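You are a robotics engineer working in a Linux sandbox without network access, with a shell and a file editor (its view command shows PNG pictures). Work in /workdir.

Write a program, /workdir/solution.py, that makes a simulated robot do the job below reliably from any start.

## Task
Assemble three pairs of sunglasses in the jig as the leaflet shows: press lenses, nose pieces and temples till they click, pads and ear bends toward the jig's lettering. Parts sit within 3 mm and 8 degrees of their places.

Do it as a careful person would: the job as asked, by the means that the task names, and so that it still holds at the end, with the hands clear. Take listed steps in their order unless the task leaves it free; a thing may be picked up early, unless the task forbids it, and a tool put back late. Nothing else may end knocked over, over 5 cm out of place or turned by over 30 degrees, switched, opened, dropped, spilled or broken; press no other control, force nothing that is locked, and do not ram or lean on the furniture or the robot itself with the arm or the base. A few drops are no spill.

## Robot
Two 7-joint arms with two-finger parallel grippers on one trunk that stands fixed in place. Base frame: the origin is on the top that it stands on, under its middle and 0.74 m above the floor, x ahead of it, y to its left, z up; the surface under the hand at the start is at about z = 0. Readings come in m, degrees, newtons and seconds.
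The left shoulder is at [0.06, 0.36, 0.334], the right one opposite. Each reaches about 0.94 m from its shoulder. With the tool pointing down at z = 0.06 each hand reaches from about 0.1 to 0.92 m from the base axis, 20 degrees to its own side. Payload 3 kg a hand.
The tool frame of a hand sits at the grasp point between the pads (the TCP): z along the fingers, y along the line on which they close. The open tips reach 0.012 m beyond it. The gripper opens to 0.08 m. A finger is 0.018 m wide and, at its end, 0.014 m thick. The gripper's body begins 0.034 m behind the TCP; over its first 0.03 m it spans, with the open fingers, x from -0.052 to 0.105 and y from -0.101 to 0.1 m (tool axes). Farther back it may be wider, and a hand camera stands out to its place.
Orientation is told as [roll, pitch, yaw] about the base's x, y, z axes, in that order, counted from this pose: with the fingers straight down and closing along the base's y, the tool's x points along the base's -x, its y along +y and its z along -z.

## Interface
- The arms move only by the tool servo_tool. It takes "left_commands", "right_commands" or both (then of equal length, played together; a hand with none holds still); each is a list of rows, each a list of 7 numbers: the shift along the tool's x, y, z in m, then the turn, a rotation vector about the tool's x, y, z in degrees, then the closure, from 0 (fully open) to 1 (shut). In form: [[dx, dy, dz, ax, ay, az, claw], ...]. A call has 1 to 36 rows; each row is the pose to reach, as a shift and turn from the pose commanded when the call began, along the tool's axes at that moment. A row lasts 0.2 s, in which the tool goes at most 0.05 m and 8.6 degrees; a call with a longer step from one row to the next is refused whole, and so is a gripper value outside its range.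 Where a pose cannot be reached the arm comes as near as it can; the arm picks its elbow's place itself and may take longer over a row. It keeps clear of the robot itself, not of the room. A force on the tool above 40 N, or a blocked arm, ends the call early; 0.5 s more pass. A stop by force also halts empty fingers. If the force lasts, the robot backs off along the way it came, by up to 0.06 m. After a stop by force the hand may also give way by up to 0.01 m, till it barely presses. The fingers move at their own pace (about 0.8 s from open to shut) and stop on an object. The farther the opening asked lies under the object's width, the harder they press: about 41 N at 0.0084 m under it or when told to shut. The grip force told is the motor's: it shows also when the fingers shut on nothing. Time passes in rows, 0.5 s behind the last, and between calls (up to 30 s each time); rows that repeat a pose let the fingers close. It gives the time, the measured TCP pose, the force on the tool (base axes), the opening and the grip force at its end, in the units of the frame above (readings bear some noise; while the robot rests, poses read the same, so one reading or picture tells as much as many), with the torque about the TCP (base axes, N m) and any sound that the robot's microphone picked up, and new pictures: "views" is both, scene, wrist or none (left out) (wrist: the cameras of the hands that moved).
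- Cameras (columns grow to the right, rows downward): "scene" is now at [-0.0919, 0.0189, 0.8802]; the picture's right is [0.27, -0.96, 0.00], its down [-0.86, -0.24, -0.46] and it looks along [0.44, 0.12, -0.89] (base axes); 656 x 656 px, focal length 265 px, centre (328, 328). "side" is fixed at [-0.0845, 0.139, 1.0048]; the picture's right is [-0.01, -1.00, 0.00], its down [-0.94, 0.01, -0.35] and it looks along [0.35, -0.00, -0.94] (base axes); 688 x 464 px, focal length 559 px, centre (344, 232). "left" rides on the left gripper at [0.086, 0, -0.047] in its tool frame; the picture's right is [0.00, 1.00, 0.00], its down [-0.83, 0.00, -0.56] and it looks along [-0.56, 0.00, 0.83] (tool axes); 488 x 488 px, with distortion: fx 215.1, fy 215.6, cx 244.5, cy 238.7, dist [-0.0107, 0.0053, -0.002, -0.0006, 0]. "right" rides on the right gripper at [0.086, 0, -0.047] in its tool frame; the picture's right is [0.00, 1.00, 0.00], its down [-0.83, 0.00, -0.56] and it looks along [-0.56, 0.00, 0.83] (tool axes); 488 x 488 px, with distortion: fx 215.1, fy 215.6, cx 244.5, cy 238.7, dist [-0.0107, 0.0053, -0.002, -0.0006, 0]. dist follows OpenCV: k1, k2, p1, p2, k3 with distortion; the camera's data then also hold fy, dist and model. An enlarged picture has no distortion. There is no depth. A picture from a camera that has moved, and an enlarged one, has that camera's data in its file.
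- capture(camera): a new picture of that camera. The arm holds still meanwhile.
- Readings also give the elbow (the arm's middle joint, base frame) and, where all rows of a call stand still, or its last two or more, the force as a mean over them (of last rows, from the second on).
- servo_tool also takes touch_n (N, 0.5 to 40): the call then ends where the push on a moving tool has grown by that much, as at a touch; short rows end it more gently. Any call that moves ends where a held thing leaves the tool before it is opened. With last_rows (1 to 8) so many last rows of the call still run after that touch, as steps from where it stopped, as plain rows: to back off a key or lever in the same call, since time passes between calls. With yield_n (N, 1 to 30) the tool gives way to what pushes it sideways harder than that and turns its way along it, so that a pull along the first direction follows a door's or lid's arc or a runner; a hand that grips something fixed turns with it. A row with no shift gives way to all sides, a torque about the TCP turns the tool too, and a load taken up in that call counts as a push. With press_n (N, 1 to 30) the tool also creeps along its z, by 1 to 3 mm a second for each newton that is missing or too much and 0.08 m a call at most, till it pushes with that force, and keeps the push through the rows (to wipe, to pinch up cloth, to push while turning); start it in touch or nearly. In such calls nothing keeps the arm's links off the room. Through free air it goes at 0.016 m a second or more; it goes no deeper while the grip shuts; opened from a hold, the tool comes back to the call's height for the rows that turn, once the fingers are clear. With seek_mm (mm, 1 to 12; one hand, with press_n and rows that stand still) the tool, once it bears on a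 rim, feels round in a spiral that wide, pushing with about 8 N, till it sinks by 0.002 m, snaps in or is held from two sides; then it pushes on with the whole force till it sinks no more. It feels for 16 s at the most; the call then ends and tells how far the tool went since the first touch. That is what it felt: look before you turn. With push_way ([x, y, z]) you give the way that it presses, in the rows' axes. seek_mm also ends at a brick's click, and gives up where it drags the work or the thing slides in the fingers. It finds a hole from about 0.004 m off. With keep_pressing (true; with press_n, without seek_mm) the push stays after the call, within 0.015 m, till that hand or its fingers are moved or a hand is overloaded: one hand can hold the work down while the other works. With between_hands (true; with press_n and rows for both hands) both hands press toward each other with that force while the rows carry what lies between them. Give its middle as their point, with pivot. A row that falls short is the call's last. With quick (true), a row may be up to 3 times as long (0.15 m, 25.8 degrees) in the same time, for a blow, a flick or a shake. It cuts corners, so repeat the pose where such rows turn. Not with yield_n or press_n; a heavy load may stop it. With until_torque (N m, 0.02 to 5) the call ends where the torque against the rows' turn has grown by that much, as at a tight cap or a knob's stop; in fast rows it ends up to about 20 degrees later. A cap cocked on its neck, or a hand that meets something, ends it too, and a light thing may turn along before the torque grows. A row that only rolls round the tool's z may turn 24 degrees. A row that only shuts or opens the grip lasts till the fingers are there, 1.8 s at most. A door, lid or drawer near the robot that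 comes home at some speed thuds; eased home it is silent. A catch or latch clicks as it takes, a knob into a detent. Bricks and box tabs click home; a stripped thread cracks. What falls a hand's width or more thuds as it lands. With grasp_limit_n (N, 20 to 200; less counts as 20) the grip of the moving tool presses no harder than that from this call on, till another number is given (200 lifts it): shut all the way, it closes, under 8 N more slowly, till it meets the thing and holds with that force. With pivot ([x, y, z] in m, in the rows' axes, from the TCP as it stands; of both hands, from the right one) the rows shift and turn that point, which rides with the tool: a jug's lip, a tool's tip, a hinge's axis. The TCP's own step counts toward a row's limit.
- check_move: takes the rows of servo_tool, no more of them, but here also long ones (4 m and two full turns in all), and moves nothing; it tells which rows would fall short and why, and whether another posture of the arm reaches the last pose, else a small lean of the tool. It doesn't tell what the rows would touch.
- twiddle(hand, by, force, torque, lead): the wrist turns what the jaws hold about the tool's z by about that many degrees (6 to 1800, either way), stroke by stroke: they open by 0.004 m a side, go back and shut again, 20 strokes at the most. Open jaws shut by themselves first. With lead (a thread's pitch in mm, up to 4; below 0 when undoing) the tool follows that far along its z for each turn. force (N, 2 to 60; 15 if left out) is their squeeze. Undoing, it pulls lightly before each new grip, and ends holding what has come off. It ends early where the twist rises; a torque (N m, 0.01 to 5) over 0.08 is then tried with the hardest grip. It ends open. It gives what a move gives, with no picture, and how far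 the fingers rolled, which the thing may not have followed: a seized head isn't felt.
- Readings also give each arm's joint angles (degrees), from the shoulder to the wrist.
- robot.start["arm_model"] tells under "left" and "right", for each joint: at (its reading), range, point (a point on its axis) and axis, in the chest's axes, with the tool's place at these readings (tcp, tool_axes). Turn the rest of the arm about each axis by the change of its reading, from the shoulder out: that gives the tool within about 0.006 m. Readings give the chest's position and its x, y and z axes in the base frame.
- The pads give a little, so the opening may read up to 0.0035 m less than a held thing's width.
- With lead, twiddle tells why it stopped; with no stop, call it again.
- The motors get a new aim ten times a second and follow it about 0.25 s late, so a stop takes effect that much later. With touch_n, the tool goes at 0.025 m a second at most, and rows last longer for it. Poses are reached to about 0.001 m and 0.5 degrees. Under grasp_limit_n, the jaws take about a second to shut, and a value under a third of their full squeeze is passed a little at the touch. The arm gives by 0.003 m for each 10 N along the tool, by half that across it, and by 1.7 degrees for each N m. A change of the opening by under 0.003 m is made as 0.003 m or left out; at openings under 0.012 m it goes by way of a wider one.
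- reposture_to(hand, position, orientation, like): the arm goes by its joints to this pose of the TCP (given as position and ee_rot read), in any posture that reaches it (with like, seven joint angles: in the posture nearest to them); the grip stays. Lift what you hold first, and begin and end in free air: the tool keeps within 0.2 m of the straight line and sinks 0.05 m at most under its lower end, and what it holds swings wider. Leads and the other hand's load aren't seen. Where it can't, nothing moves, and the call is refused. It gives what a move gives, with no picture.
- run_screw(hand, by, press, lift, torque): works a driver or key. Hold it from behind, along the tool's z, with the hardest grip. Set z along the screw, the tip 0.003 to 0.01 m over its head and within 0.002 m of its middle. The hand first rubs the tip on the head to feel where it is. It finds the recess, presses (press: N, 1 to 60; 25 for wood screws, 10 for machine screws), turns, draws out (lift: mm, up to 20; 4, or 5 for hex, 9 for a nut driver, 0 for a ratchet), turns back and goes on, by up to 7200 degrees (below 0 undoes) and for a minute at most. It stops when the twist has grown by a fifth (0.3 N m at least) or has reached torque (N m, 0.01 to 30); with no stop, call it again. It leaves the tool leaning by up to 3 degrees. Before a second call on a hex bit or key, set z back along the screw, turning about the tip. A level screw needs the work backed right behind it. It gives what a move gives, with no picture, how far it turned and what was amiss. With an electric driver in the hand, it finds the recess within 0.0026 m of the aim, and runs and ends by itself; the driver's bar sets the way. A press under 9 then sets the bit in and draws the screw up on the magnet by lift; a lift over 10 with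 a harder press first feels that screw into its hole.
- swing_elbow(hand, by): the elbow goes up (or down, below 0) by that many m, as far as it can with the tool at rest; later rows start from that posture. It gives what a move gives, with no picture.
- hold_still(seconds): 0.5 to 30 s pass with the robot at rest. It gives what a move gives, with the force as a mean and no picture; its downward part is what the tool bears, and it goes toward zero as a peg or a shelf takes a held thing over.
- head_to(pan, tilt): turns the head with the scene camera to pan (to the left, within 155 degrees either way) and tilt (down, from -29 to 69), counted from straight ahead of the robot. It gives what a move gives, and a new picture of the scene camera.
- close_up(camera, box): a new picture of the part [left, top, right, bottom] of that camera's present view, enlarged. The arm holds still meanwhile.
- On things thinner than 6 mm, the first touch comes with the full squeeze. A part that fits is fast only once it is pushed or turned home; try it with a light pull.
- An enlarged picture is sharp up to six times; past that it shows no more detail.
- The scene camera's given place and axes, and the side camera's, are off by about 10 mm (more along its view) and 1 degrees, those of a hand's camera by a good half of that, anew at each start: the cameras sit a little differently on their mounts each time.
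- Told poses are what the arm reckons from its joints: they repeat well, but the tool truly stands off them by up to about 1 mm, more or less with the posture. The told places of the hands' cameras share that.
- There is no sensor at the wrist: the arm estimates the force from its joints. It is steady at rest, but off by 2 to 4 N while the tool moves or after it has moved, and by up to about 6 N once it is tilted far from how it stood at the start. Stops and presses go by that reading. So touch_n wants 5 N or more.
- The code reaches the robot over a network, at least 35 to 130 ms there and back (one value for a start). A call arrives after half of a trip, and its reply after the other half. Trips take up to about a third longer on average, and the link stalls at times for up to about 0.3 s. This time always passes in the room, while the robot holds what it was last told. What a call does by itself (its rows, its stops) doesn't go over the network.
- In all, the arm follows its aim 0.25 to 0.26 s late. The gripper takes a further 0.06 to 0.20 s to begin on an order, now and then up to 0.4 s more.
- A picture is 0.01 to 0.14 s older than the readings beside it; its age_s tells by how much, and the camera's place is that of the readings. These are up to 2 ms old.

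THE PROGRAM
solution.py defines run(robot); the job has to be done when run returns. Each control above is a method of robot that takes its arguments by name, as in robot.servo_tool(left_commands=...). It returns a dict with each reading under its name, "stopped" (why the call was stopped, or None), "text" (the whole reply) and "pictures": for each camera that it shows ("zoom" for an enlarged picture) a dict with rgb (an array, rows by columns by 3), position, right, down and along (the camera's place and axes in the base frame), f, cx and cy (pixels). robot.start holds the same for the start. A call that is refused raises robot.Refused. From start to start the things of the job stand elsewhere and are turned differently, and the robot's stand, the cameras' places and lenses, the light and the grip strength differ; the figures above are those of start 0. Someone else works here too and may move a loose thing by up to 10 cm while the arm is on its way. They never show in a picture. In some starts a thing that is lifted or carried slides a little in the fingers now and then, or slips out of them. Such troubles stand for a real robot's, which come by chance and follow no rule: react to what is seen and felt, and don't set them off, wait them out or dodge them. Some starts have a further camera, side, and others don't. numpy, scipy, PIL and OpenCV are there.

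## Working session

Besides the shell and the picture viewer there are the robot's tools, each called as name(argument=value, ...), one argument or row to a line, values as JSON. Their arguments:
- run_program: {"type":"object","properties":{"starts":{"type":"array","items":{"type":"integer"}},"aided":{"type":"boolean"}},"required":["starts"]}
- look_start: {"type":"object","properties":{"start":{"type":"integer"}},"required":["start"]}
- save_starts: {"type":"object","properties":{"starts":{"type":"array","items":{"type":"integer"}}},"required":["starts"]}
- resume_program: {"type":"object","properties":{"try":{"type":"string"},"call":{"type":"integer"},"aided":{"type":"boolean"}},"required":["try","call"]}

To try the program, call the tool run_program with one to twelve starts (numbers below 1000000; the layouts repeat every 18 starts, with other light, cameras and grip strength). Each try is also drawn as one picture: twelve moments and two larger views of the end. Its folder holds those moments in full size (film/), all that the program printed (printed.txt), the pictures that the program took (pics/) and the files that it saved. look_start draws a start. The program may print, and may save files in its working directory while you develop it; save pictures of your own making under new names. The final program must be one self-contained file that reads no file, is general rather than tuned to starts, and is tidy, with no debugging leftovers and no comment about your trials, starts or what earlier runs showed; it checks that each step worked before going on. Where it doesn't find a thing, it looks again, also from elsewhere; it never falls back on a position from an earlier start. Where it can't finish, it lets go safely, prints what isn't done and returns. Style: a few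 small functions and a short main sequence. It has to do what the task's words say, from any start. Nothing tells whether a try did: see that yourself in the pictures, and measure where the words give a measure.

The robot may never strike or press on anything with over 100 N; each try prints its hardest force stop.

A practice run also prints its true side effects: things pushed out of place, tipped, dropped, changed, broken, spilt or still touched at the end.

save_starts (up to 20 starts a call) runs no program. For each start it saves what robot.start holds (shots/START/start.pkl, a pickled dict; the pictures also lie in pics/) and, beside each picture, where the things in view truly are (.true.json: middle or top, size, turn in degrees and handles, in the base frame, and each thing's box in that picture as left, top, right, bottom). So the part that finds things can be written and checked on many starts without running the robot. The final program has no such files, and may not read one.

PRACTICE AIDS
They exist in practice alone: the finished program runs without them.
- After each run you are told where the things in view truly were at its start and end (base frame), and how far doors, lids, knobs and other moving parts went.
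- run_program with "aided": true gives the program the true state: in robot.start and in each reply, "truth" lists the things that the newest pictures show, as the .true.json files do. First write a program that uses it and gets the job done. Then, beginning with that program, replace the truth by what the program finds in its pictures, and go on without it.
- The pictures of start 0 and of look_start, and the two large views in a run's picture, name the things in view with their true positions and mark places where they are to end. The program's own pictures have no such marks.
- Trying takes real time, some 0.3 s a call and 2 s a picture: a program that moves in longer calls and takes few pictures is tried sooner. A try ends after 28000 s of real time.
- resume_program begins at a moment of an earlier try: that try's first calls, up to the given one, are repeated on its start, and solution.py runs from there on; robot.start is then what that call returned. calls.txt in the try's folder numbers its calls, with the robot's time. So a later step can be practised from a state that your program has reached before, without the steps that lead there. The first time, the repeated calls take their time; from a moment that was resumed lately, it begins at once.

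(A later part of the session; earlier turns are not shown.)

run_program(
  starts=[36,37,38,39,40,41,42,43,44,45,47,52],
  aided=true,
)

```text
start 36: the program ran to its end; ended at 2638 s after 927 calls; force stops 0; side effects: none; picture: runs/030_start36/film.png
truly, at the start (base frame, m): black sunglass front middle [0.489, 0.165, 0.011], turned 92.0 degrees; red sunglass front middle [0.39, 0.154, 0.022], turned -84.0 degrees; cream sunglass front middle [0.385, -0.006, 0.019], turned -36.0 degrees; square green lens middle [0.292, -0.149, 0.024], turned -89.0 degrees; black click-in temple middle [0.385, 0.373, 0.078], turned 180.0 degrees; square green lens middle [0.293, -0.212, 0.024], turned -90.0 degrees; black click-in temple middle [0.345, 0.373, 0.078], turned 180.0 degrees; nose piece middle [0.151, 0.03, 0.005], turned -77.0 degrees; round brown lens middle [0.437, -0.14, 0.024], turned -90.0 degrees; red click-in temple middle [0.305, 0.373, 0.078], turned 180.0 degrees; round brown lens middle [0.429, -0.205, 0.024], turned -87.0 degrees; red click-in temple middle [0.265, 0.373, 0.078], turned 180.0 degrees; nose piece middle [0.192, 0.089, 0.005], turned 111.0 degrees; oval blue lens middle [0.365, -0.14, 0.024], turned -90.0 degrees; cream click-in temple middle [0.465, 0.373, 0.078], turned 180.0 degrees; oval blue lens middle [0.364, -0.225, 0.023], turned -93.0 degrees
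truly, at the end (base frame, m): black sunglass front middle [0.437, 0.02, 0.019], turned -90.0 degrees; red sunglass front middle [0.365, 0.02, 0.019], turned -90.0 degrees; cream sunglass front middle [0.293, 0.02, 0.019], turned -90.0 degrees; square green lens middle [0.186, -0.033, 0.002], turned -73.0 degrees; black click-in temple middle [0.385, 0.373, 0.078], turned 180.0 degrees; square green lens middle [0.437, -0.013, 0.016], turned -90.0 degrees; black click-in temple middle [0.345, 0.373, 0.078], turned 180.0 degrees; nose piece middle [0.151, 0.03, 0.005], turned -77.0 degrees; round brown lens middle [0.164, -0.126, 0.002], turned -22.0 degrees; red click-in temple middle [0.305, 0.373, 0.078], turned 180.0 degrees; round brown lens middle [0.365, -0.013, 0.016], turned -90.0 degrees; red click-in temple middle [0.265, 0.373, 0.078], turned 180.0 degrees; nose piece middle [0.192, 0.089, 0.005], turned 111.0 degrees; oval blue lens middle [0.215, 0.04, 0.002], turned 179.0 degrees; cream click-in temple middle [0.465, 0.373, 0.078], turned 180.0 degrees; oval blue lens middle [0.293, -0.013, 0.016], turned -90.0 degrees
Stopped: gave up on a blue lens.
Not done: blue lens of the cream pair, brown lens of the red pair, green lens of the black

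start 37: the program ran to its end; ended at 970 s after 454 calls; force stops 0; side effects: sun cream front is still touched; picture: runs/030_start37/film.png
truly, at the start (base frame, m): black sunglass front middle [0.397, 0.026, 0.022], turned -68.0 degrees; red sunglass front middle [0.205, 0.12, 0.006], turned 100.0 degrees; cream sunglass front middle [0.225, 0.375, 0.009], turned -94.0 degrees; square green lens middle [0.301, -0.147, 0.024], turned -92.0 degrees; black click-in temple middle [0.385, 0.373, 0.078], turned -180.0 degrees; square green lens middle [0.292, -0.225, 0.023], turned -88.0 degrees; black click-in temple middle [0.345, 0.373, 0.078], turned -180.0 degrees; nose piece middle [0.199, -0.21, 0.005], turned -112.0 degrees; round brown lens middle [0.437, -0.14, 0.024], turned -90.0 degrees; red click-in temple middle [0.305, 0.373, 0.078], turned -180.0 degrees; round brown lens middle [0.427, -0.207, 0.024], turned -97.0 degrees; red click-in temple middle [0.265, 0.373, 0.078], turned -180.0 degrees; nose piece middle [0.499, -0.336, 0.005], turned 30.0 degrees; oval blue lens middle [0.365, -0.14, 0.024], turned -90.0 degrees; cream click-in temple middle [0.465, 0.373, 0.078], turned -180.0 degrees; oval blue lens middle [0.363, -0.21, 0.024], turned -83.0 degrees
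truly, at the end (base frame, m): black sunglass front middle [0.437, 0.02, 0.019], turned -90.0 degrees; red sunglass front middle [0.365, 0.02, 0.019], turned -90.0 degrees; cream sunglass front middle [0.286, 0.368, 0.675], turned 180.0 degrees; square green lens middle [0.301, -0.147, 0.024], turned -92.0 degrees; black click-in temple middle [0.385, 0.373, 0.078], turned -180.0 degrees; square green lens middle [0.292, -0.225, 0.023], turned -88.0 degrees; black click-in temple middle [0.345, 0.373, 0.078], turned -180.0 degrees; nose piece middle [0.199, -0.21, 0.005], turned -112.0 degrees; round brown lens middle [0.437, -0.14, 0.024], turned -90.0 degrees; red click-in temple middle [0.305, 0.373, 0.078], turned -180.0 degrees; round brown lens middle [0.427, -0.207, 0.024], turned -97.0 degrees; red click-in temple middle [0.265, 0.373, 0.078], turned -180.0 degrees; nose piece middle [0.499, -0.336, 0.005], turned 30.0 degrees; oval blue lens middle [0.365, -0.14, 0.024], turned -90.0 degrees; cream click-in temple middle [0.465, 0.373, 0.078], turned -180.0 degrees; oval blue lens middle [0.363, -0.21, 0.024], turned -83.0 degrees
Stopped: the left arm found no way.
Not done: cream front of the cream pair, cream temple of the cream pair, cream temple of t

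start 38: the program ran to its end; ended at 2850 s after 1031 calls; force stops 1, the hardest at 40 N; side effects: none; picture: runs/030_start38/film.png
truly, at the start (base frame, m): black sunglass front middle [0.552, 0.309, 0.006], turned 143.0 degrees; red sunglass front middle [0.319, 0.097, 0.02], turned -82.0 degrees; cream sunglass front middle [0.436, 0.148, 0.024], turned -96.0 degrees; square green lens middle [0.298, -0.237, 0.024], turned -82.0 degrees; black click-in temple middle [0.385, 0.273, 0.078], turned -180.0 degrees; square green lens middle [0.293, -0.312, 0.024], turned -90.0 degrees; black click-in temple middle [0.345, 0.273, 0.078], turned -180.0 degrees; nose piece middle [0.3, -0.168, 0.013], turned -48.0 degrees; round brown lens middle [0.43, -0.247, 0.024], turned -84.0 degrees; red click-in temple middle [0.305, 0.273, 0.078], turned -180.0 degrees; round brown lens middle [0.434, -0.313, 0.024], turned -87.0 degrees; red click-in temple middle [0.265, 0.273, 0.078], turned -180.0 degrees; nose piece middle [0.281, -0.393, 0.014], turned 112.0 degrees; oval blue lens middle [0.365, -0.24, 0.024], turned -90.0 degrees; cream click-in temple middle [0.465, 0.273, 0.078], turned -180.0 degrees; oval blue lens middle [0.361, -0.314, 0.024], turned -90.0 degrees
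truly, at the end (base frame, m): black sunglass front middle [0.437, -0.08, 0.019], turned -90.0 degrees; red sunglass front middle [0.365, -0.08, 0.019], turned -90.0 degrees; cream sunglass front middle [0.293, -0.08, 0.019], turned -90.0 degrees; square green lens middle [0.188, -0.075, 0.002], turned -63.0 degrees; black click-in temple middle [0.385, 0.273, 0.078], turned -180.0 degrees; square green lens middle [0.437, -0.113, 0.016], turned -90.0 degrees; black click-in temple middle [0.345, 0.273, 0.078], turned -180.0 degrees; nose piece middle [0.2, -0.02, 0.005], turned -44.0 degrees; round brown lens middle [0.176, 0.135, 0.002], turned -66.0 degrees; red click-in temple middle [0.305, 0.273, 0.078], turned -180.0 degrees; round brown lens middle [0.365, -0.113, 0.016], turned -171.0 degrees; red click-in temple middle [0.265, 0.273, 0.078], turned -180.0 degrees; nose piece middle [0.281, -0.393, 0.014], turned 112.0 degrees; oval blue lens middle [0.293, -0.113, 0.016], turned -90.0 degrees; cream click-in temple middle [0.465, 0.273, 0.078], turned -180.0 degrees; oval blue lens middle [0.205, 0.028, 0.002], turned -29.0 degrees
Stopped: gave up on a blue lens.
Not done: blue lens of the cream pair, brown lens of the red pair, green lens of the black

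start 39: the program ran to its end; ended at 1308 s after 689 calls; force stops 0; side effects: sun black temple is still touched; picture: runs/030_start39/film.png
truly, at the start (base frame, m): black sunglass front middle [0.26, 0.025, 0.012], turned -180.0 degrees; red sunglass front middle [0.28, -0.064, 0.019], turned -165.0 degrees; cream sunglass front middle [0.177, 0.204, 0.006], turned 105.0 degrees; square green lens middle [0.293, -0.24, 0.024], turned -90.0 degrees; black click-in temple middle [0.385, 0.273, 0.078], turned -180.0 degrees; square green lens middle [0.293, -0.312, 0.024], turned -90.0 degrees; black click-in temple middle [0.345, 0.273, 0.078], turned -180.0 degrees; nose piece middle [0.163, -0.165, 0.005], turned -71.0 degrees; round brown lens middle [0.437, -0.24, 0.024], turned -90.0 degrees; red click-in temple middle [0.305, 0.273, 0.078], turned -180.0 degrees; round brown lens middle [0.434, -0.319, 0.024], turned -89.0 degrees; red click-in temple middle [0.265, 0.273, 0.078], turned -180.0 degrees; nose piece middle [0.501, -0.193, 0.005], turned 49.0 degrees; oval blue lens middle [0.365, -0.24, 0.024], turned -90.0 degrees; cream click-in temple middle [0.465, 0.273, 0.078], turned -180.0 degrees; oval blue lens middle [0.36, -0.316, 0.024], turned -93.0 degrees
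truly, at the end (base frame, m): black sunglass front middle [0.353, -0.297, 0.583], turned 91.0 degrees; red sunglass front middle [0.365, -0.08, 0.019], turned -90.0 degrees; cream sunglass front middle [0.293, -0.08, 0.019], turned -90.0 degrees; square green lens middle [0.293, -0.24, 0.024], turned -90.0 degrees; black click-in temple middle [0.357, -0.234, 0.658], turned 90.0 degrees; square green lens middle [0.293, -0.312, 0.024], turned -90.0 degrees; black click-in temple middle [0.359, -0.367, 0.651], turned 91.0 degrees; nose piece middle [0.163, -0.165, 0.005], turned -71.0 degrees; round brown lens middle [0.437, -0.24, 0.024], turned -90.0 degrees; red click-in temple middle [0.358, -0.146, 0.091], turned -91.0 degrees; round brown lens middle [0.434, -0.319, 0.024], turned -89.0 degrees; red click-in temple middle [0.359, -0.014, 0.091], turned -89.0 degrees; nose piece middle [0.501, -0.193, 0.005], turned 49.0 degrees; oval blue lens middle [0.365, -0.24, 0.024], turned -90.0 degrees; cream click-in temple middle [0.287, -0.147, 0.091], turned -90.0 degrees; oval blue lens middle [0.36, -0.316, 0.024], turned -93.0 degrees
All three pairs are assembled.

start 40: the program ran to its end; ended at 1823 s after 893 calls; force stops 1, the hardest at 40 N; side effects: none; picture: runs/030_start40/film.png
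truly, at the start (base frame, m): black sunglass front middle [0.187, 0.215, 0.006], turned 30.0 degrees; red sunglass front middle [0.246, 0.101, 0.016], turned -162.0 degrees; cream sunglass front middle [0.444, -0.028, 0.019], turned 4.0 degrees; square green lens middle [0.297, -0.134, 0.024], turned -91.0 degrees; black click-in temple middle [0.385, 0.373, 0.078], turned 180.0 degrees; square green lens middle [0.289, -0.215, 0.024], turned -92.0 degrees; black click-in temple middle [0.345, 0.373, 0.078], turned 180.0 degrees; nose piece middle [0.319, -0.273, 0.011], turned -121.0 degrees; round brown lens middle [0.437, -0.14, 0.024], turned -90.0 degrees; red click-in temple middle [0.305, 0.373, 0.078], turned 180.0 degrees; round brown lens middle [0.437, -0.212, 0.024], turned -90.0 degrees; red click-in temple middle [0.265, 0.373, 0.078], turned 180.0 degrees; nose piece middle [0.4, 0.051, 0.013], turned 179.0 degrees; oval blue lens middle [0.365, -0.14, 0.024], turned -90.0 degrees; cream click-in temple middle [0.465, 0.373, 0.078], turned 180.0 degrees; oval blue lens middle [0.365, -0.21, 0.024], turned -91.0 degrees
truly, at the end (base frame, m): black sunglass front middle [0.437, 0.02, 0.019], turned -90.0 degrees; red sunglass front middle [0.365, 0.02, 0.019], turned -90.0 degrees; cream sunglass front middle [0.293, 0.02, 0.019], turned -90.0 degrees; square green lens middle [0.437, -0.013, 0.016], turned -90.0 degrees; black click-in temple middle [0.385, 0.373, 0.078], turned 180.0 degrees; square green lens middle [0.437, 0.053, 0.016], turned -90.0 degrees; black click-in temple middle [0.345, 0.373, 0.078], turned 180.0 degrees; nose piece middle [0.319, -0.273, 0.011], turned -121.0 degrees; round brown lens middle [0.365, 0.053,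 0.016], turned -111.0 degrees; red click-in temple middle [0.305, 0.373, 0.078], turned 180.0 degrees; round brown lens middle [0.365, -0.013, 0.016], turned -146.0 degrees; red click-in temple middle [0.265, 0.373, 0.078], turned 180.0 degrees; nose piece middle [0.2, 0.081, 0.005], turned 135.0 degrees; oval blue lens middle [0.293, -0.013, 0.016], turned -91.0 degrees; cream click-in temple middle [0.465, 0.373, 0.078], turned 180.0 degrees; oval blue lens middle [0.293, 0.053, 0.016], turned 89.0 degrees
All three pairs are assembled.

start 41: the program ran to its end; ended at 1339 s after 644 calls; force stops 1, the hardest at 40 N; side effects: none; picture: runs/030_start41/film.png
truly, at the start (base frame, m): black sunglass front middle [0.123, -0.06, 0.006], turned -93.0 degrees; red sunglass front middle [0.241, -0.028, 0.023], turned -153.0 degrees; cream sunglass front middle [0.364, 0.159, 0.024], turned -164.0 degrees; square green lens middle [0.24, -0.246, 0.024], turned -84.0 degrees; black click-in temple middle [0.335, 0.273, 0.078], turned -180.0 degrees; square green lens middle [0.238, -0.339, 0.016], turned -87.0 degrees; black click-in temple middle [0.295, 0.273, 0.078], turned -180.0 degrees; nose piece middle [0.275, -0.445, 0.005], turned 23.0 degrees; round brown lens middle [0.387, -0.24, 0.024], turned -90.0 degrees; red click-in temple middle [0.255, 0.273, 0.078], turned -180.0 degrees; round brown lens middle [0.387, -0.305, 0.024], turned -89.0 degrees; red click-in temple middle [0.215, 0.273, 0.078], turned -180.0 degrees; nose piece middle [0.359, -0.486, 0.005], turned -6.0 degrees; oval blue lens middle [0.314, -0.243, 0.024], turned -90.0 degrees; cream click-in temple middle [0.415, 0.273, 0.078], turned -180.0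 degrees; oval blue lens middle [0.315, -0.312, 0.024], turned -90.0 degrees
truly, at the end (base frame, m): black sunglass front middle [0.387, -0.08, 0.019], turned -90.0 degrees; red sunglass front middle [0.315, -0.08, 0.019], turned -90.0 degrees; cream sunglass front middle [0.243, -0.08, 0.019], turned -90.0 degrees; square green lens middle [0.387, -0.113, 0.016], turned -90.0 degrees; black click-in temple middle [0.335, 0.273, 0.078], turned -180.0 degrees; square green lens middle [0.238, -0.341, 0.018], turned -113.0 degrees; black click-in temple middle [0.295, 0.273, 0.078], turned -180.0 degrees; nose piece middle [0.275, -0.445, 0.005], turned 23.0 degrees; round brown lens middle [0.315, -0.113, 0.016], turned -90.0 degrees; red click-in temple middle [0.255, 0.273, 0.078], turned -180.0 degrees; round brown lens middle [0.315, -0.047, 0.016], turned -134.0 degrees; red click-in temple middle [0.215, 0.273, 0.078], turned -180.0 degrees; nose piece middle [0.359, -0.486, 0.005], turned -6.0 degrees; oval blue lens middle [0.243, -0.047, 0.016], turned -90.0 degrees; cream click-in temple middle [0.415, 0.273, 0.078], turned -180.0 degrees; oval blue lens middle [0.243, -0.113, 0.016], turned -91.0 degrees
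Stopped: gave up on a green lens.
Not done: green lens of the black pair, nose piece of the cream pair, nose piece of the re

start 42: the program ran to its end; ended at 2339 s after 945 calls; force stops 5, the hardest at 40 N; side effects: none; picture: runs/030_start42/film.png
truly, at the start (base frame, m): black sunglass front middle [0.165, 0.566, 0.006], turned -93.0 degrees; red sunglass front middle [0.359, 0.328, 0.024], turned -47.0 degrees; cream sunglass front middle [0.323, 0.147, 0.019], turned -33.0 degrees; square green lens middle [0.239, 0.015, 0.024], turned -86.0 degrees; black click-in temple middle [0.335, 0.523, 0.078], turned -180.0 degrees; square green lens middle [0.245, -0.053, 0.024], turned -92.0 degrees; black click-in temple middle [0.295, 0.523, 0.078], turned -180.0 degrees; nose piece middle [0.493, -0.152, 0.005], turned 148.0 degrees; round brown lens middle [0.387, 0.01, 0.024], turned -90.0 degrees; red click-in temple middle [0.255, 0.523, 0.078], turned -180.0 degrees; round brown lens middle [0.387, -0.062, 0.024], turned -90.0 degrees; red click-in temple middle [0.215, 0.523, 0.078], turned -180.0 degrees; nose piece middle [0.183, 0.141, 0.007], turned 66.0 degrees; oval blue lens middle [0.315, 0.01, 0.024], turned -90.0 degrees; cream click-in temple middle [0.415, 0.523, 0.078], turned -180.0 degrees; oval blue lens middle [0.315, -0.062, 0.024], turned -90.0 degrees
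truly, at the end (base frame, m): black sunglass front middle [0.387, 0.17, 0.019], turned -90.0 degrees; red sunglass front middle [0.315, 0.17, 0.019], turned -90.0 degrees; cream sunglass front middle [0.243, 0.17, 0.019], turned -90.0 degrees; square green lens middle [0.174, 0.042, 0.002], turned -154.0 degrees; black click-in temple middle [0.335, 0.523, 0.078], turned -180.0 degrees; square green lens middle [0.387, 0.137, 0.016], turned -90.0 degrees; black click-in temple middle [0.295, 0.523, 0.078], turned -180.0 degrees; nose piece middle [0.493, -0.152, 0.005], turned 148.0 degrees; round brown lens middle [0.315, 0.137, 0.016], turned -132.0 degrees; red click-in temple middle [0.255, 0.523, 0.078], turned -180.0 degrees; round brown lens middle [0.153, -0.083, 0.002], turned -48.0 degrees; red click-in temple middle [0.215, 0.523, 0.078], turned -180.0 degrees; nose piece middle [0.154, 0.138, 0.005], turned 152.0 degrees; oval blue lens middle [0.243, 0.137, 0.016], turned -89.0 degrees; cream click-in temple middle [0.415, 0.523, 0.078], turned -180.0 degrees; oval blue lens middle [0.243, 0.203, 0.016], turned 91.0 degrees
Stopped: gave up on a brown lens.
Not done: brown lens of the red pair, green lens of the black pair

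start 43: the program ran to its end; ended at 1675 s after 885 calls; force stops 0; side effects: none; picture: runs/030_start43/film.png
truly, at the start (base frame, m): black sunglass front middle [0.193, 0.278, 0.006], turned 71.0 degrees; red sunglass front middle [0.348, 0.229, 0.024], turned 162.0 degrees; cream sunglass front middle [0.326, 0.001, 0.019], turned -19.0 degrees; square green lens middle [0.293, -0.14, 0.024], turned -90.0 degrees; black click-in temple middle [0.385, 0.373, 0.078], turned 180.0 degrees; square green lens middle [0.296, -0.205, 0.024], turned -90.0 degrees; black click-in temple middle [0.345, 0.373, 0.078], turned 180.0 degrees; nose piece middle [0.254, -0.345, 0.005], turned 109.0 degrees; round brown lens middle [0.437, -0.14, 0.024], turned -90.0 degrees; red click-in temple middle [0.305, 0.373, 0.078], turned 180.0 degrees; round brown lens middle [0.437, -0.212, 0.024], turned -90.0 degrees; red click-in temple middle [0.265, 0.373, 0.078], turned 180.0 degrees; nose piece middle [0.143, -0.162, 0.005], turned 134.0 degrees; oval blue lens middle [0.365, -0.14, 0.024], turned -90.0 degrees; cream click-in temple middle [0.465, 0.373, 0.078], turned 180.0 degrees; oval blue lens middle [0.369, -0.221, 0.024], turned -83.0 degrees
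truly, at the end (base frame, m): black sunglass front middle [0.437, 0.02, 0.019], turned -90.0 degrees; red sunglass front middle [0.365, 0.02, 0.019], turned -90.0 degrees; cream sunglass front middle [0.293, 0.02, 0.019], turned -90.0 degrees; square green lens middle [0.437, 0.053, 0.016], turned -90.0 degrees; black click-in temple middle [0.43, 0.086, 0.091], turned -89.0 degrees; square green lens middle [0.437, -0.013, 0.016], turned -90.0 degrees; black click-in temple middle [0.431, -0.047, 0.091], turned -89.0 degrees; nose piece middle [0.296, 0.02, 0.024], turned -90.0 degrees; round brown lens middle [0.365, -0.013, 0.016], turned -112.0 degrees; red click-in temple middle [0.359, 0.086, 0.091], turned -89.0 degrees; round brown lens middle [0.365, 0.053, 0.016], turned -149.0 degrees; red click-in temple middle [0.359, -0.047, 0.091], turned -89.0 degrees; nose piece middle [0.44, 0.02, 0.024], turned -91.0 degrees; oval blue lens middle [0.293, -0.013, 0.016], turned -90.0 degrees; cream click-in temple middle [0.287, 0.086, 0.091], turned -90.0 degrees; oval blue lens middle [0.293, 0.053, 0.016], turned -90.0 degrees
All three pairs are assembled.

start 44: the program ran to its end; ended at 1655 s after 855 calls; force stops 2, the hardest at 47 N; side effects: none; picture: runs/030_start44/film.png
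truly, at the start (base frame, m): black sunglass front middle [0.461, 0.12, 0.021], turned -121.0 degrees; red sunglass front middle [0.18, -0.2, 0.006], turned -82.0 degrees; cream sunglass front middle [0.374, -0.034, 0.023], turned -11.0 degrees; square green lens middle [0.293, -0.24, 0.024], turned -90.0 degrees; black click-in temple middle [0.385, 0.273, 0.078], turned -180.0 degrees; square green lens middle [0.293, -0.31, 0.024], turned -96.0 degrees; black click-in temple middle [0.345, 0.273, 0.078], turned -180.0 degrees; nose piece middle [0.499, -0.211, 0.005], turned -159.0 degrees; round brown lens middle [0.437, -0.24, 0.024], turned -90.0 degrees; red click-in temple middle [0.305, 0.273, 0.078], turned -180.0 degrees; round brown lens middle [0.432, -0.312, 0.024], turned -89.0 degrees; red click-in temple middle [0.265, 0.273, 0.078], turned -180.0 degrees; nose piece middle [0.432, -0.102, 0.018], turned -170.0 degrees; oval blue lens middle [0.365, -0.24, 0.024], turned -90.0 degrees; cream click-in temple middle [0.465, 0.273, 0.078], turned -180.0 degrees; oval blue lens middle [0.362, -0.357, 0.013], turned -96.0 degrees
truly, at the end (base frame, m): black sunglass front middle [0.437, -0.08, 0.019], turned -90.0 degrees; red sunglass front middle [0.365, -0.08, 0.019], turned -90.0 degrees; cream sunglass front middle [0.293, -0.08, 0.019], turned -90.0 degrees; square green lens middle [0.293, -0.24, 0.024], turned -90.0 degrees; black click-in temple middle [0.385, 0.273, 0.078], turned -180.0 degrees; square green lens middle [0.293, -0.31, 0.024], turned -96.0 degrees; black click-in temple middle [0.345, 0.273, 0.078], turned -180.0 degrees; nose piece middle [0.44, -0.08, 0.024], turned -88.0 degrees; round brown lens middle [0.437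, -0.24, 0.024], turned -90.0 degrees; red click-in temple middle [0.305, 0.273, 0.078], turned -180.0 degrees; round brown lens middle [0.432, -0.312, 0.024], turned -89.0 degrees; red click-in temple middle [0.265, 0.273, 0.078], turned -180.0 degrees; nose piece middle [0.368, -0.08, 0.024], turned -84.0 degrees; oval blue lens middle [0.365, -0.24, 0.024], turned -90.0 degrees; cream click-in temple middle [0.465, 0.273, 0.078], turned -180.0 degrees; oval blue lens middle [0.362, -0.357, 0.013], turned -96.0 degrees
Stopped: gave up on a nose piece.
Not done: nose piece of the cream pair

start 45: the program ran to its end; ended at 595 s after 305 calls; force stops 0; side effects: none; picture: runs/030_start45/film.png
truly, at the start (base frame, m): black sunglass front middle [0.146, -0.106, 0.006], turned 58.0 degrees; red sunglass front middle [0.199, 0.149, 0.015], turned -113.0 degrees; cream sunglass front middle [0.342, 0.013, 0.022], turned 123.0 degrees; square green lens middle [0.249, -0.237, 0.024], turned -88.0 degrees; black click-in temple middle [0.335, 0.273, 0.078], turned -180.0 degrees; square green lens middle [0.241, -0.329, 0.02], turned -89.0 degrees; black click-in temple middle [0.295, 0.273, 0.078], turned -180.0 degrees; nose piece middle [0.265, -0.171, 0.013], turned 45.0 degrees; round brown lens middle [0.378, -0.246, 0.024], turned -98.0 degrees; red click-in temple middle [0.255, 0.273, 0.078], turned -180.0 degrees; round brown lens middle [0.387, -0.312, 0.024], turned -90.0 degrees; red click-in temple middle [0.215, 0.273, 0.078], turned -180.0 degrees; nose piece middle [0.438, -0.214, 0.005], turned 70.0 degrees; oval blue lens middle [0.311, -0.247, 0.024], turned -90.0 degrees; cream click-in temple middle [0.415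, 0.273, 0.078], turned -180.0 degrees; oval blue lens middle [0.313, -0.321, 0.024], turned -87.0 degrees
truly, at the end (base frame, m): black sunglass front middle [0.387, -0.08, 0.019], turned -90.0 degrees; red sunglass front middle [0.315, -0.08, 0.019], turned -90.0 degrees; cream sunglass front middle [0.243, -0.08, 0.019], turned -90.0 degrees; square green lens middle [0.249, -0.237, 0.024], turned -88.0 degrees; black click-in temple middle [0.335, 0.273, 0.078], turned -180.0 degrees; square green lens middle [0.241, -0.329, 0.02], turned -89.0 degrees; black click-in temple middle [0.295, 0.273, 0.078], turned -180.0 degrees; nose piece middle [0.551, 0.3, 0.005], turned 45.0 degrees; round brown lens middle [0.378, -0.246, 0.024], turned -98.0 degrees; red click-in temple middle [0.255, 0.273, 0.078], turned -180.0 degrees; round brown lens middle [0.387, -0.312, 0.024], turned -90.0 degrees; red click-in temple middle [0.215, 0.273, 0.078], turned -180.0 degrees; nose piece middle [0.438, -0.214, 0.005], turned 70.0 degrees; oval blue lens middle [0.311, -0.247, 0.024], turned -90.0 degrees; cream click-in temple middle [0.415, 0.273, 0.078], turned -180.0 degrees; oval blue lens middle [0.313, -0.321, 0.024], turned -87.0 degrees
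All three pairs are assembled.

start 47: the program ran to its end; ended at 2439 s after 1322 calls; force stops 4, the hardest at 40 N; side effects: none; picture: runs/030_start47/film.png
truly, at the start (base frame, m): black sunglass front middle [0.431, 0.078, 0.012], turned -180.0 degrees; red sunglass front middle [0.215, 0.016, 0.013], turned -163.0 degrees; cream sunglass front middle [0.245, 0.176, 0.011], turned 67.0 degrees; square green lens middle [0.293, -0.19, 0.024], turned -90.0 degrees; black click-in temple middle [0.385, 0.323, 0.078], turned -180.0 degrees; square green lens middle [0.299, -0.269, 0.024], turned -85.0 degrees; black click-in temple middle [0.345, 0.323, 0.078], turned -180.0 degrees; nose piece middle [0.404, -0.11, 0.013], turned -73.0 degrees; round brown lens middle [0.428, -0.192, 0.024], turned -90.0 degrees; red click-in temple middle [0.305, 0.323, 0.078], turned -180.0 degrees; round brown lens middle [0.438, -0.268, 0.024], turned -88.0 degrees; red click-in temple middle [0.265, 0.323, 0.078], turned -180.0 degrees; nose piece middle [0.285, -0.425, 0.005], turned 70.0 degrees; oval blue lens middle [0.365, -0.19, 0.024], turned -90.0 degrees; cream click-in temple middle [0.465, 0.323, 0.078], turned -180.0 degrees; oval blue lens middle [0.355, -0.27, 0.022], turned -77.0 degrees
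truly, at the end (base frame, m): black sunglass front middle [0.437, -0.03, 0.019], turned -90.0 degrees; red sunglass front middle [0.365, -0.03, 0.019], turned -90.0 degrees; cream sunglass front middle [0.293, -0.03, 0.019], turned -90.0 degrees; square green lens middle [0.437, 0.003, 0.016], turned -90.0 degrees; black click-in temple middle [0.43, 0.037, 0.091], turned -91.0 degrees; square green lens middle [0.437, -0.063, 0.016], turned -90.0 degrees; black click-in temple middle [0.43, -0.096, 0.091], turned -90.0 degrees; nose piece middle [0.368, -0.03, 0.024], turned -91.0 degrees; round brown lens middle [0.365, -0.063, 0.016], turned -89.0 degrees; red click-in temple middle [0.159, -0.018, 0.002], turned -82.0 degrees; round brown lens middle [0.365, 0.003, 0.016], turned -96.0 degrees; red click-in temple middle [0.359, -0.097, 0.091], turned -90.0 degrees; nose piece middle [0.296, -0.03, 0.024], turned -89.0 degrees; oval blue lens middle [0.293, -0.063, 0.016], turned -90.0 degrees; cream click-in temple middle [0.286, 0.036, 0.091], turned -91.0 degrees; oval blue lens middle [0.293, 0.003, 0.016], turned -90.0 degrees
Stopped: gave up on a red temple.
Not done: red temple of the red pair

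start 52: the program ran to its end; ended at 1725 s after 926 calls; force stops 3, the hardest at 40 N; side effects: none; picture: runs/030_start52/film.png
truly, at the start (base frame, m): black sunglass front middle [0.332, -0.044, 0.022], turned 141.0 degrees; red sunglass front middle [0.43, 0.212, 0.024], turned -161.0 degrees; cream sunglass front middle [0.476, 0.063, 0.017], turned -53.0 degrees; square green lens middle [0.293, -0.19, 0.024], turned -90.0 degrees; black click-in temple middle [0.385, 0.323, 0.078], turned -180.0 degrees; square green lens middle [0.289, -0.267, 0.024], turned -87.0 degrees; black click-in temple middle [0.345, 0.323, 0.078], turned -180.0 degrees; nose piece middle [0.265, -0.344, 0.011], turned -91.0 degrees; round brown lens middle [0.428, -0.186, 0.024], turned -85.0 degrees; red click-in temple middle [0.305, 0.323, 0.078], turned -180.0 degrees; round brown lens middle [0.437, -0.262, 0.024], turned -90.0 degrees; red click-in temple middle [0.265, 0.323, 0.078], turned -180.0 degrees; nose piece middle [0.569, -0.282, 0.005], turned -135.0 degrees; oval blue lens middle [0.365, -0.19, 0.024], turned -90.0 degrees; cream click-in temple middle [0.465, 0.323, 0.078], turned -180.0 degrees; oval blue lens middle [0.374, -0.253, 0.023], turned -75.0 degrees
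truly, at the end (base frame, m): black sunglass front middle [0.437, -0.03, 0.019], turned -90.0 degrees; red sunglass front middle [0.365, -0.03, 0.019], turned -90.0 degrees; cream sunglass front middle [0.293, -0.03, 0.019], turned -90.0 degrees; square green lens middle [0.437, -0.063, 0.016], turned -91.0 degrees; black click-in temple middle [0.431, 0.037, 0.091], turned -90.0 degrees; square green lens middle [0.437, 0.003, 0.016], turned -90.0 degrees; black click-in temple middle [0.43, -0.096, 0.091], turned -91.0 degrees; nose piece middle [0.295, -0.03, 0.024], turned -91.0 degrees; round brown lens middle [0.365, -0.063, 0.016], turned -109.0 degrees; red click-in temple middle [0.359, 0.037, 0.091], turned -91.0 degrees; round brown lens middle [0.365, 0.003, 0.016], turned -120.0 degrees; red click-in temple middle [0.358, -0.096, 0.091], turned -91.0 degrees; nose piece middle [0.44, -0.03, 0.024], turned -88.0 degrees; oval blue lens middle [0.293, -0.063, 0.016], turned -91.0 degrees; cream click-in temple middle [0.286, 0.037, 0.091], turned -90.0 degrees; oval blue lens middle [0.293, 0.003, 0.016], turned -90.0 degrees
All three pairs are assembled.
```

```bash
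cd /workdir && wc -l src/*.py && cat build.sh
```

```text
   81 src/10_geometry.py
  167 src/20_shapes.py
  233 src/30_vision.py
  171 src/40_parts.py
  217 src/50_arm.py
  158 src/60_plan.py
  206 src/70_cell.py
  422 src/80_job.py
 1655 total
#!/bin/bash
# build.sh [dev]: joins src/*.py into sol.py (for offline tests) and, with an argument, into solution.py
cd /workdir; cat src/*.py > dev/sol.py
[ "$1" = final ] && cp dev/sol.py solution.py
[ "$1" = dev ] && cat dev/sol.py dev/hooks.py > solution.py
exit 0
```

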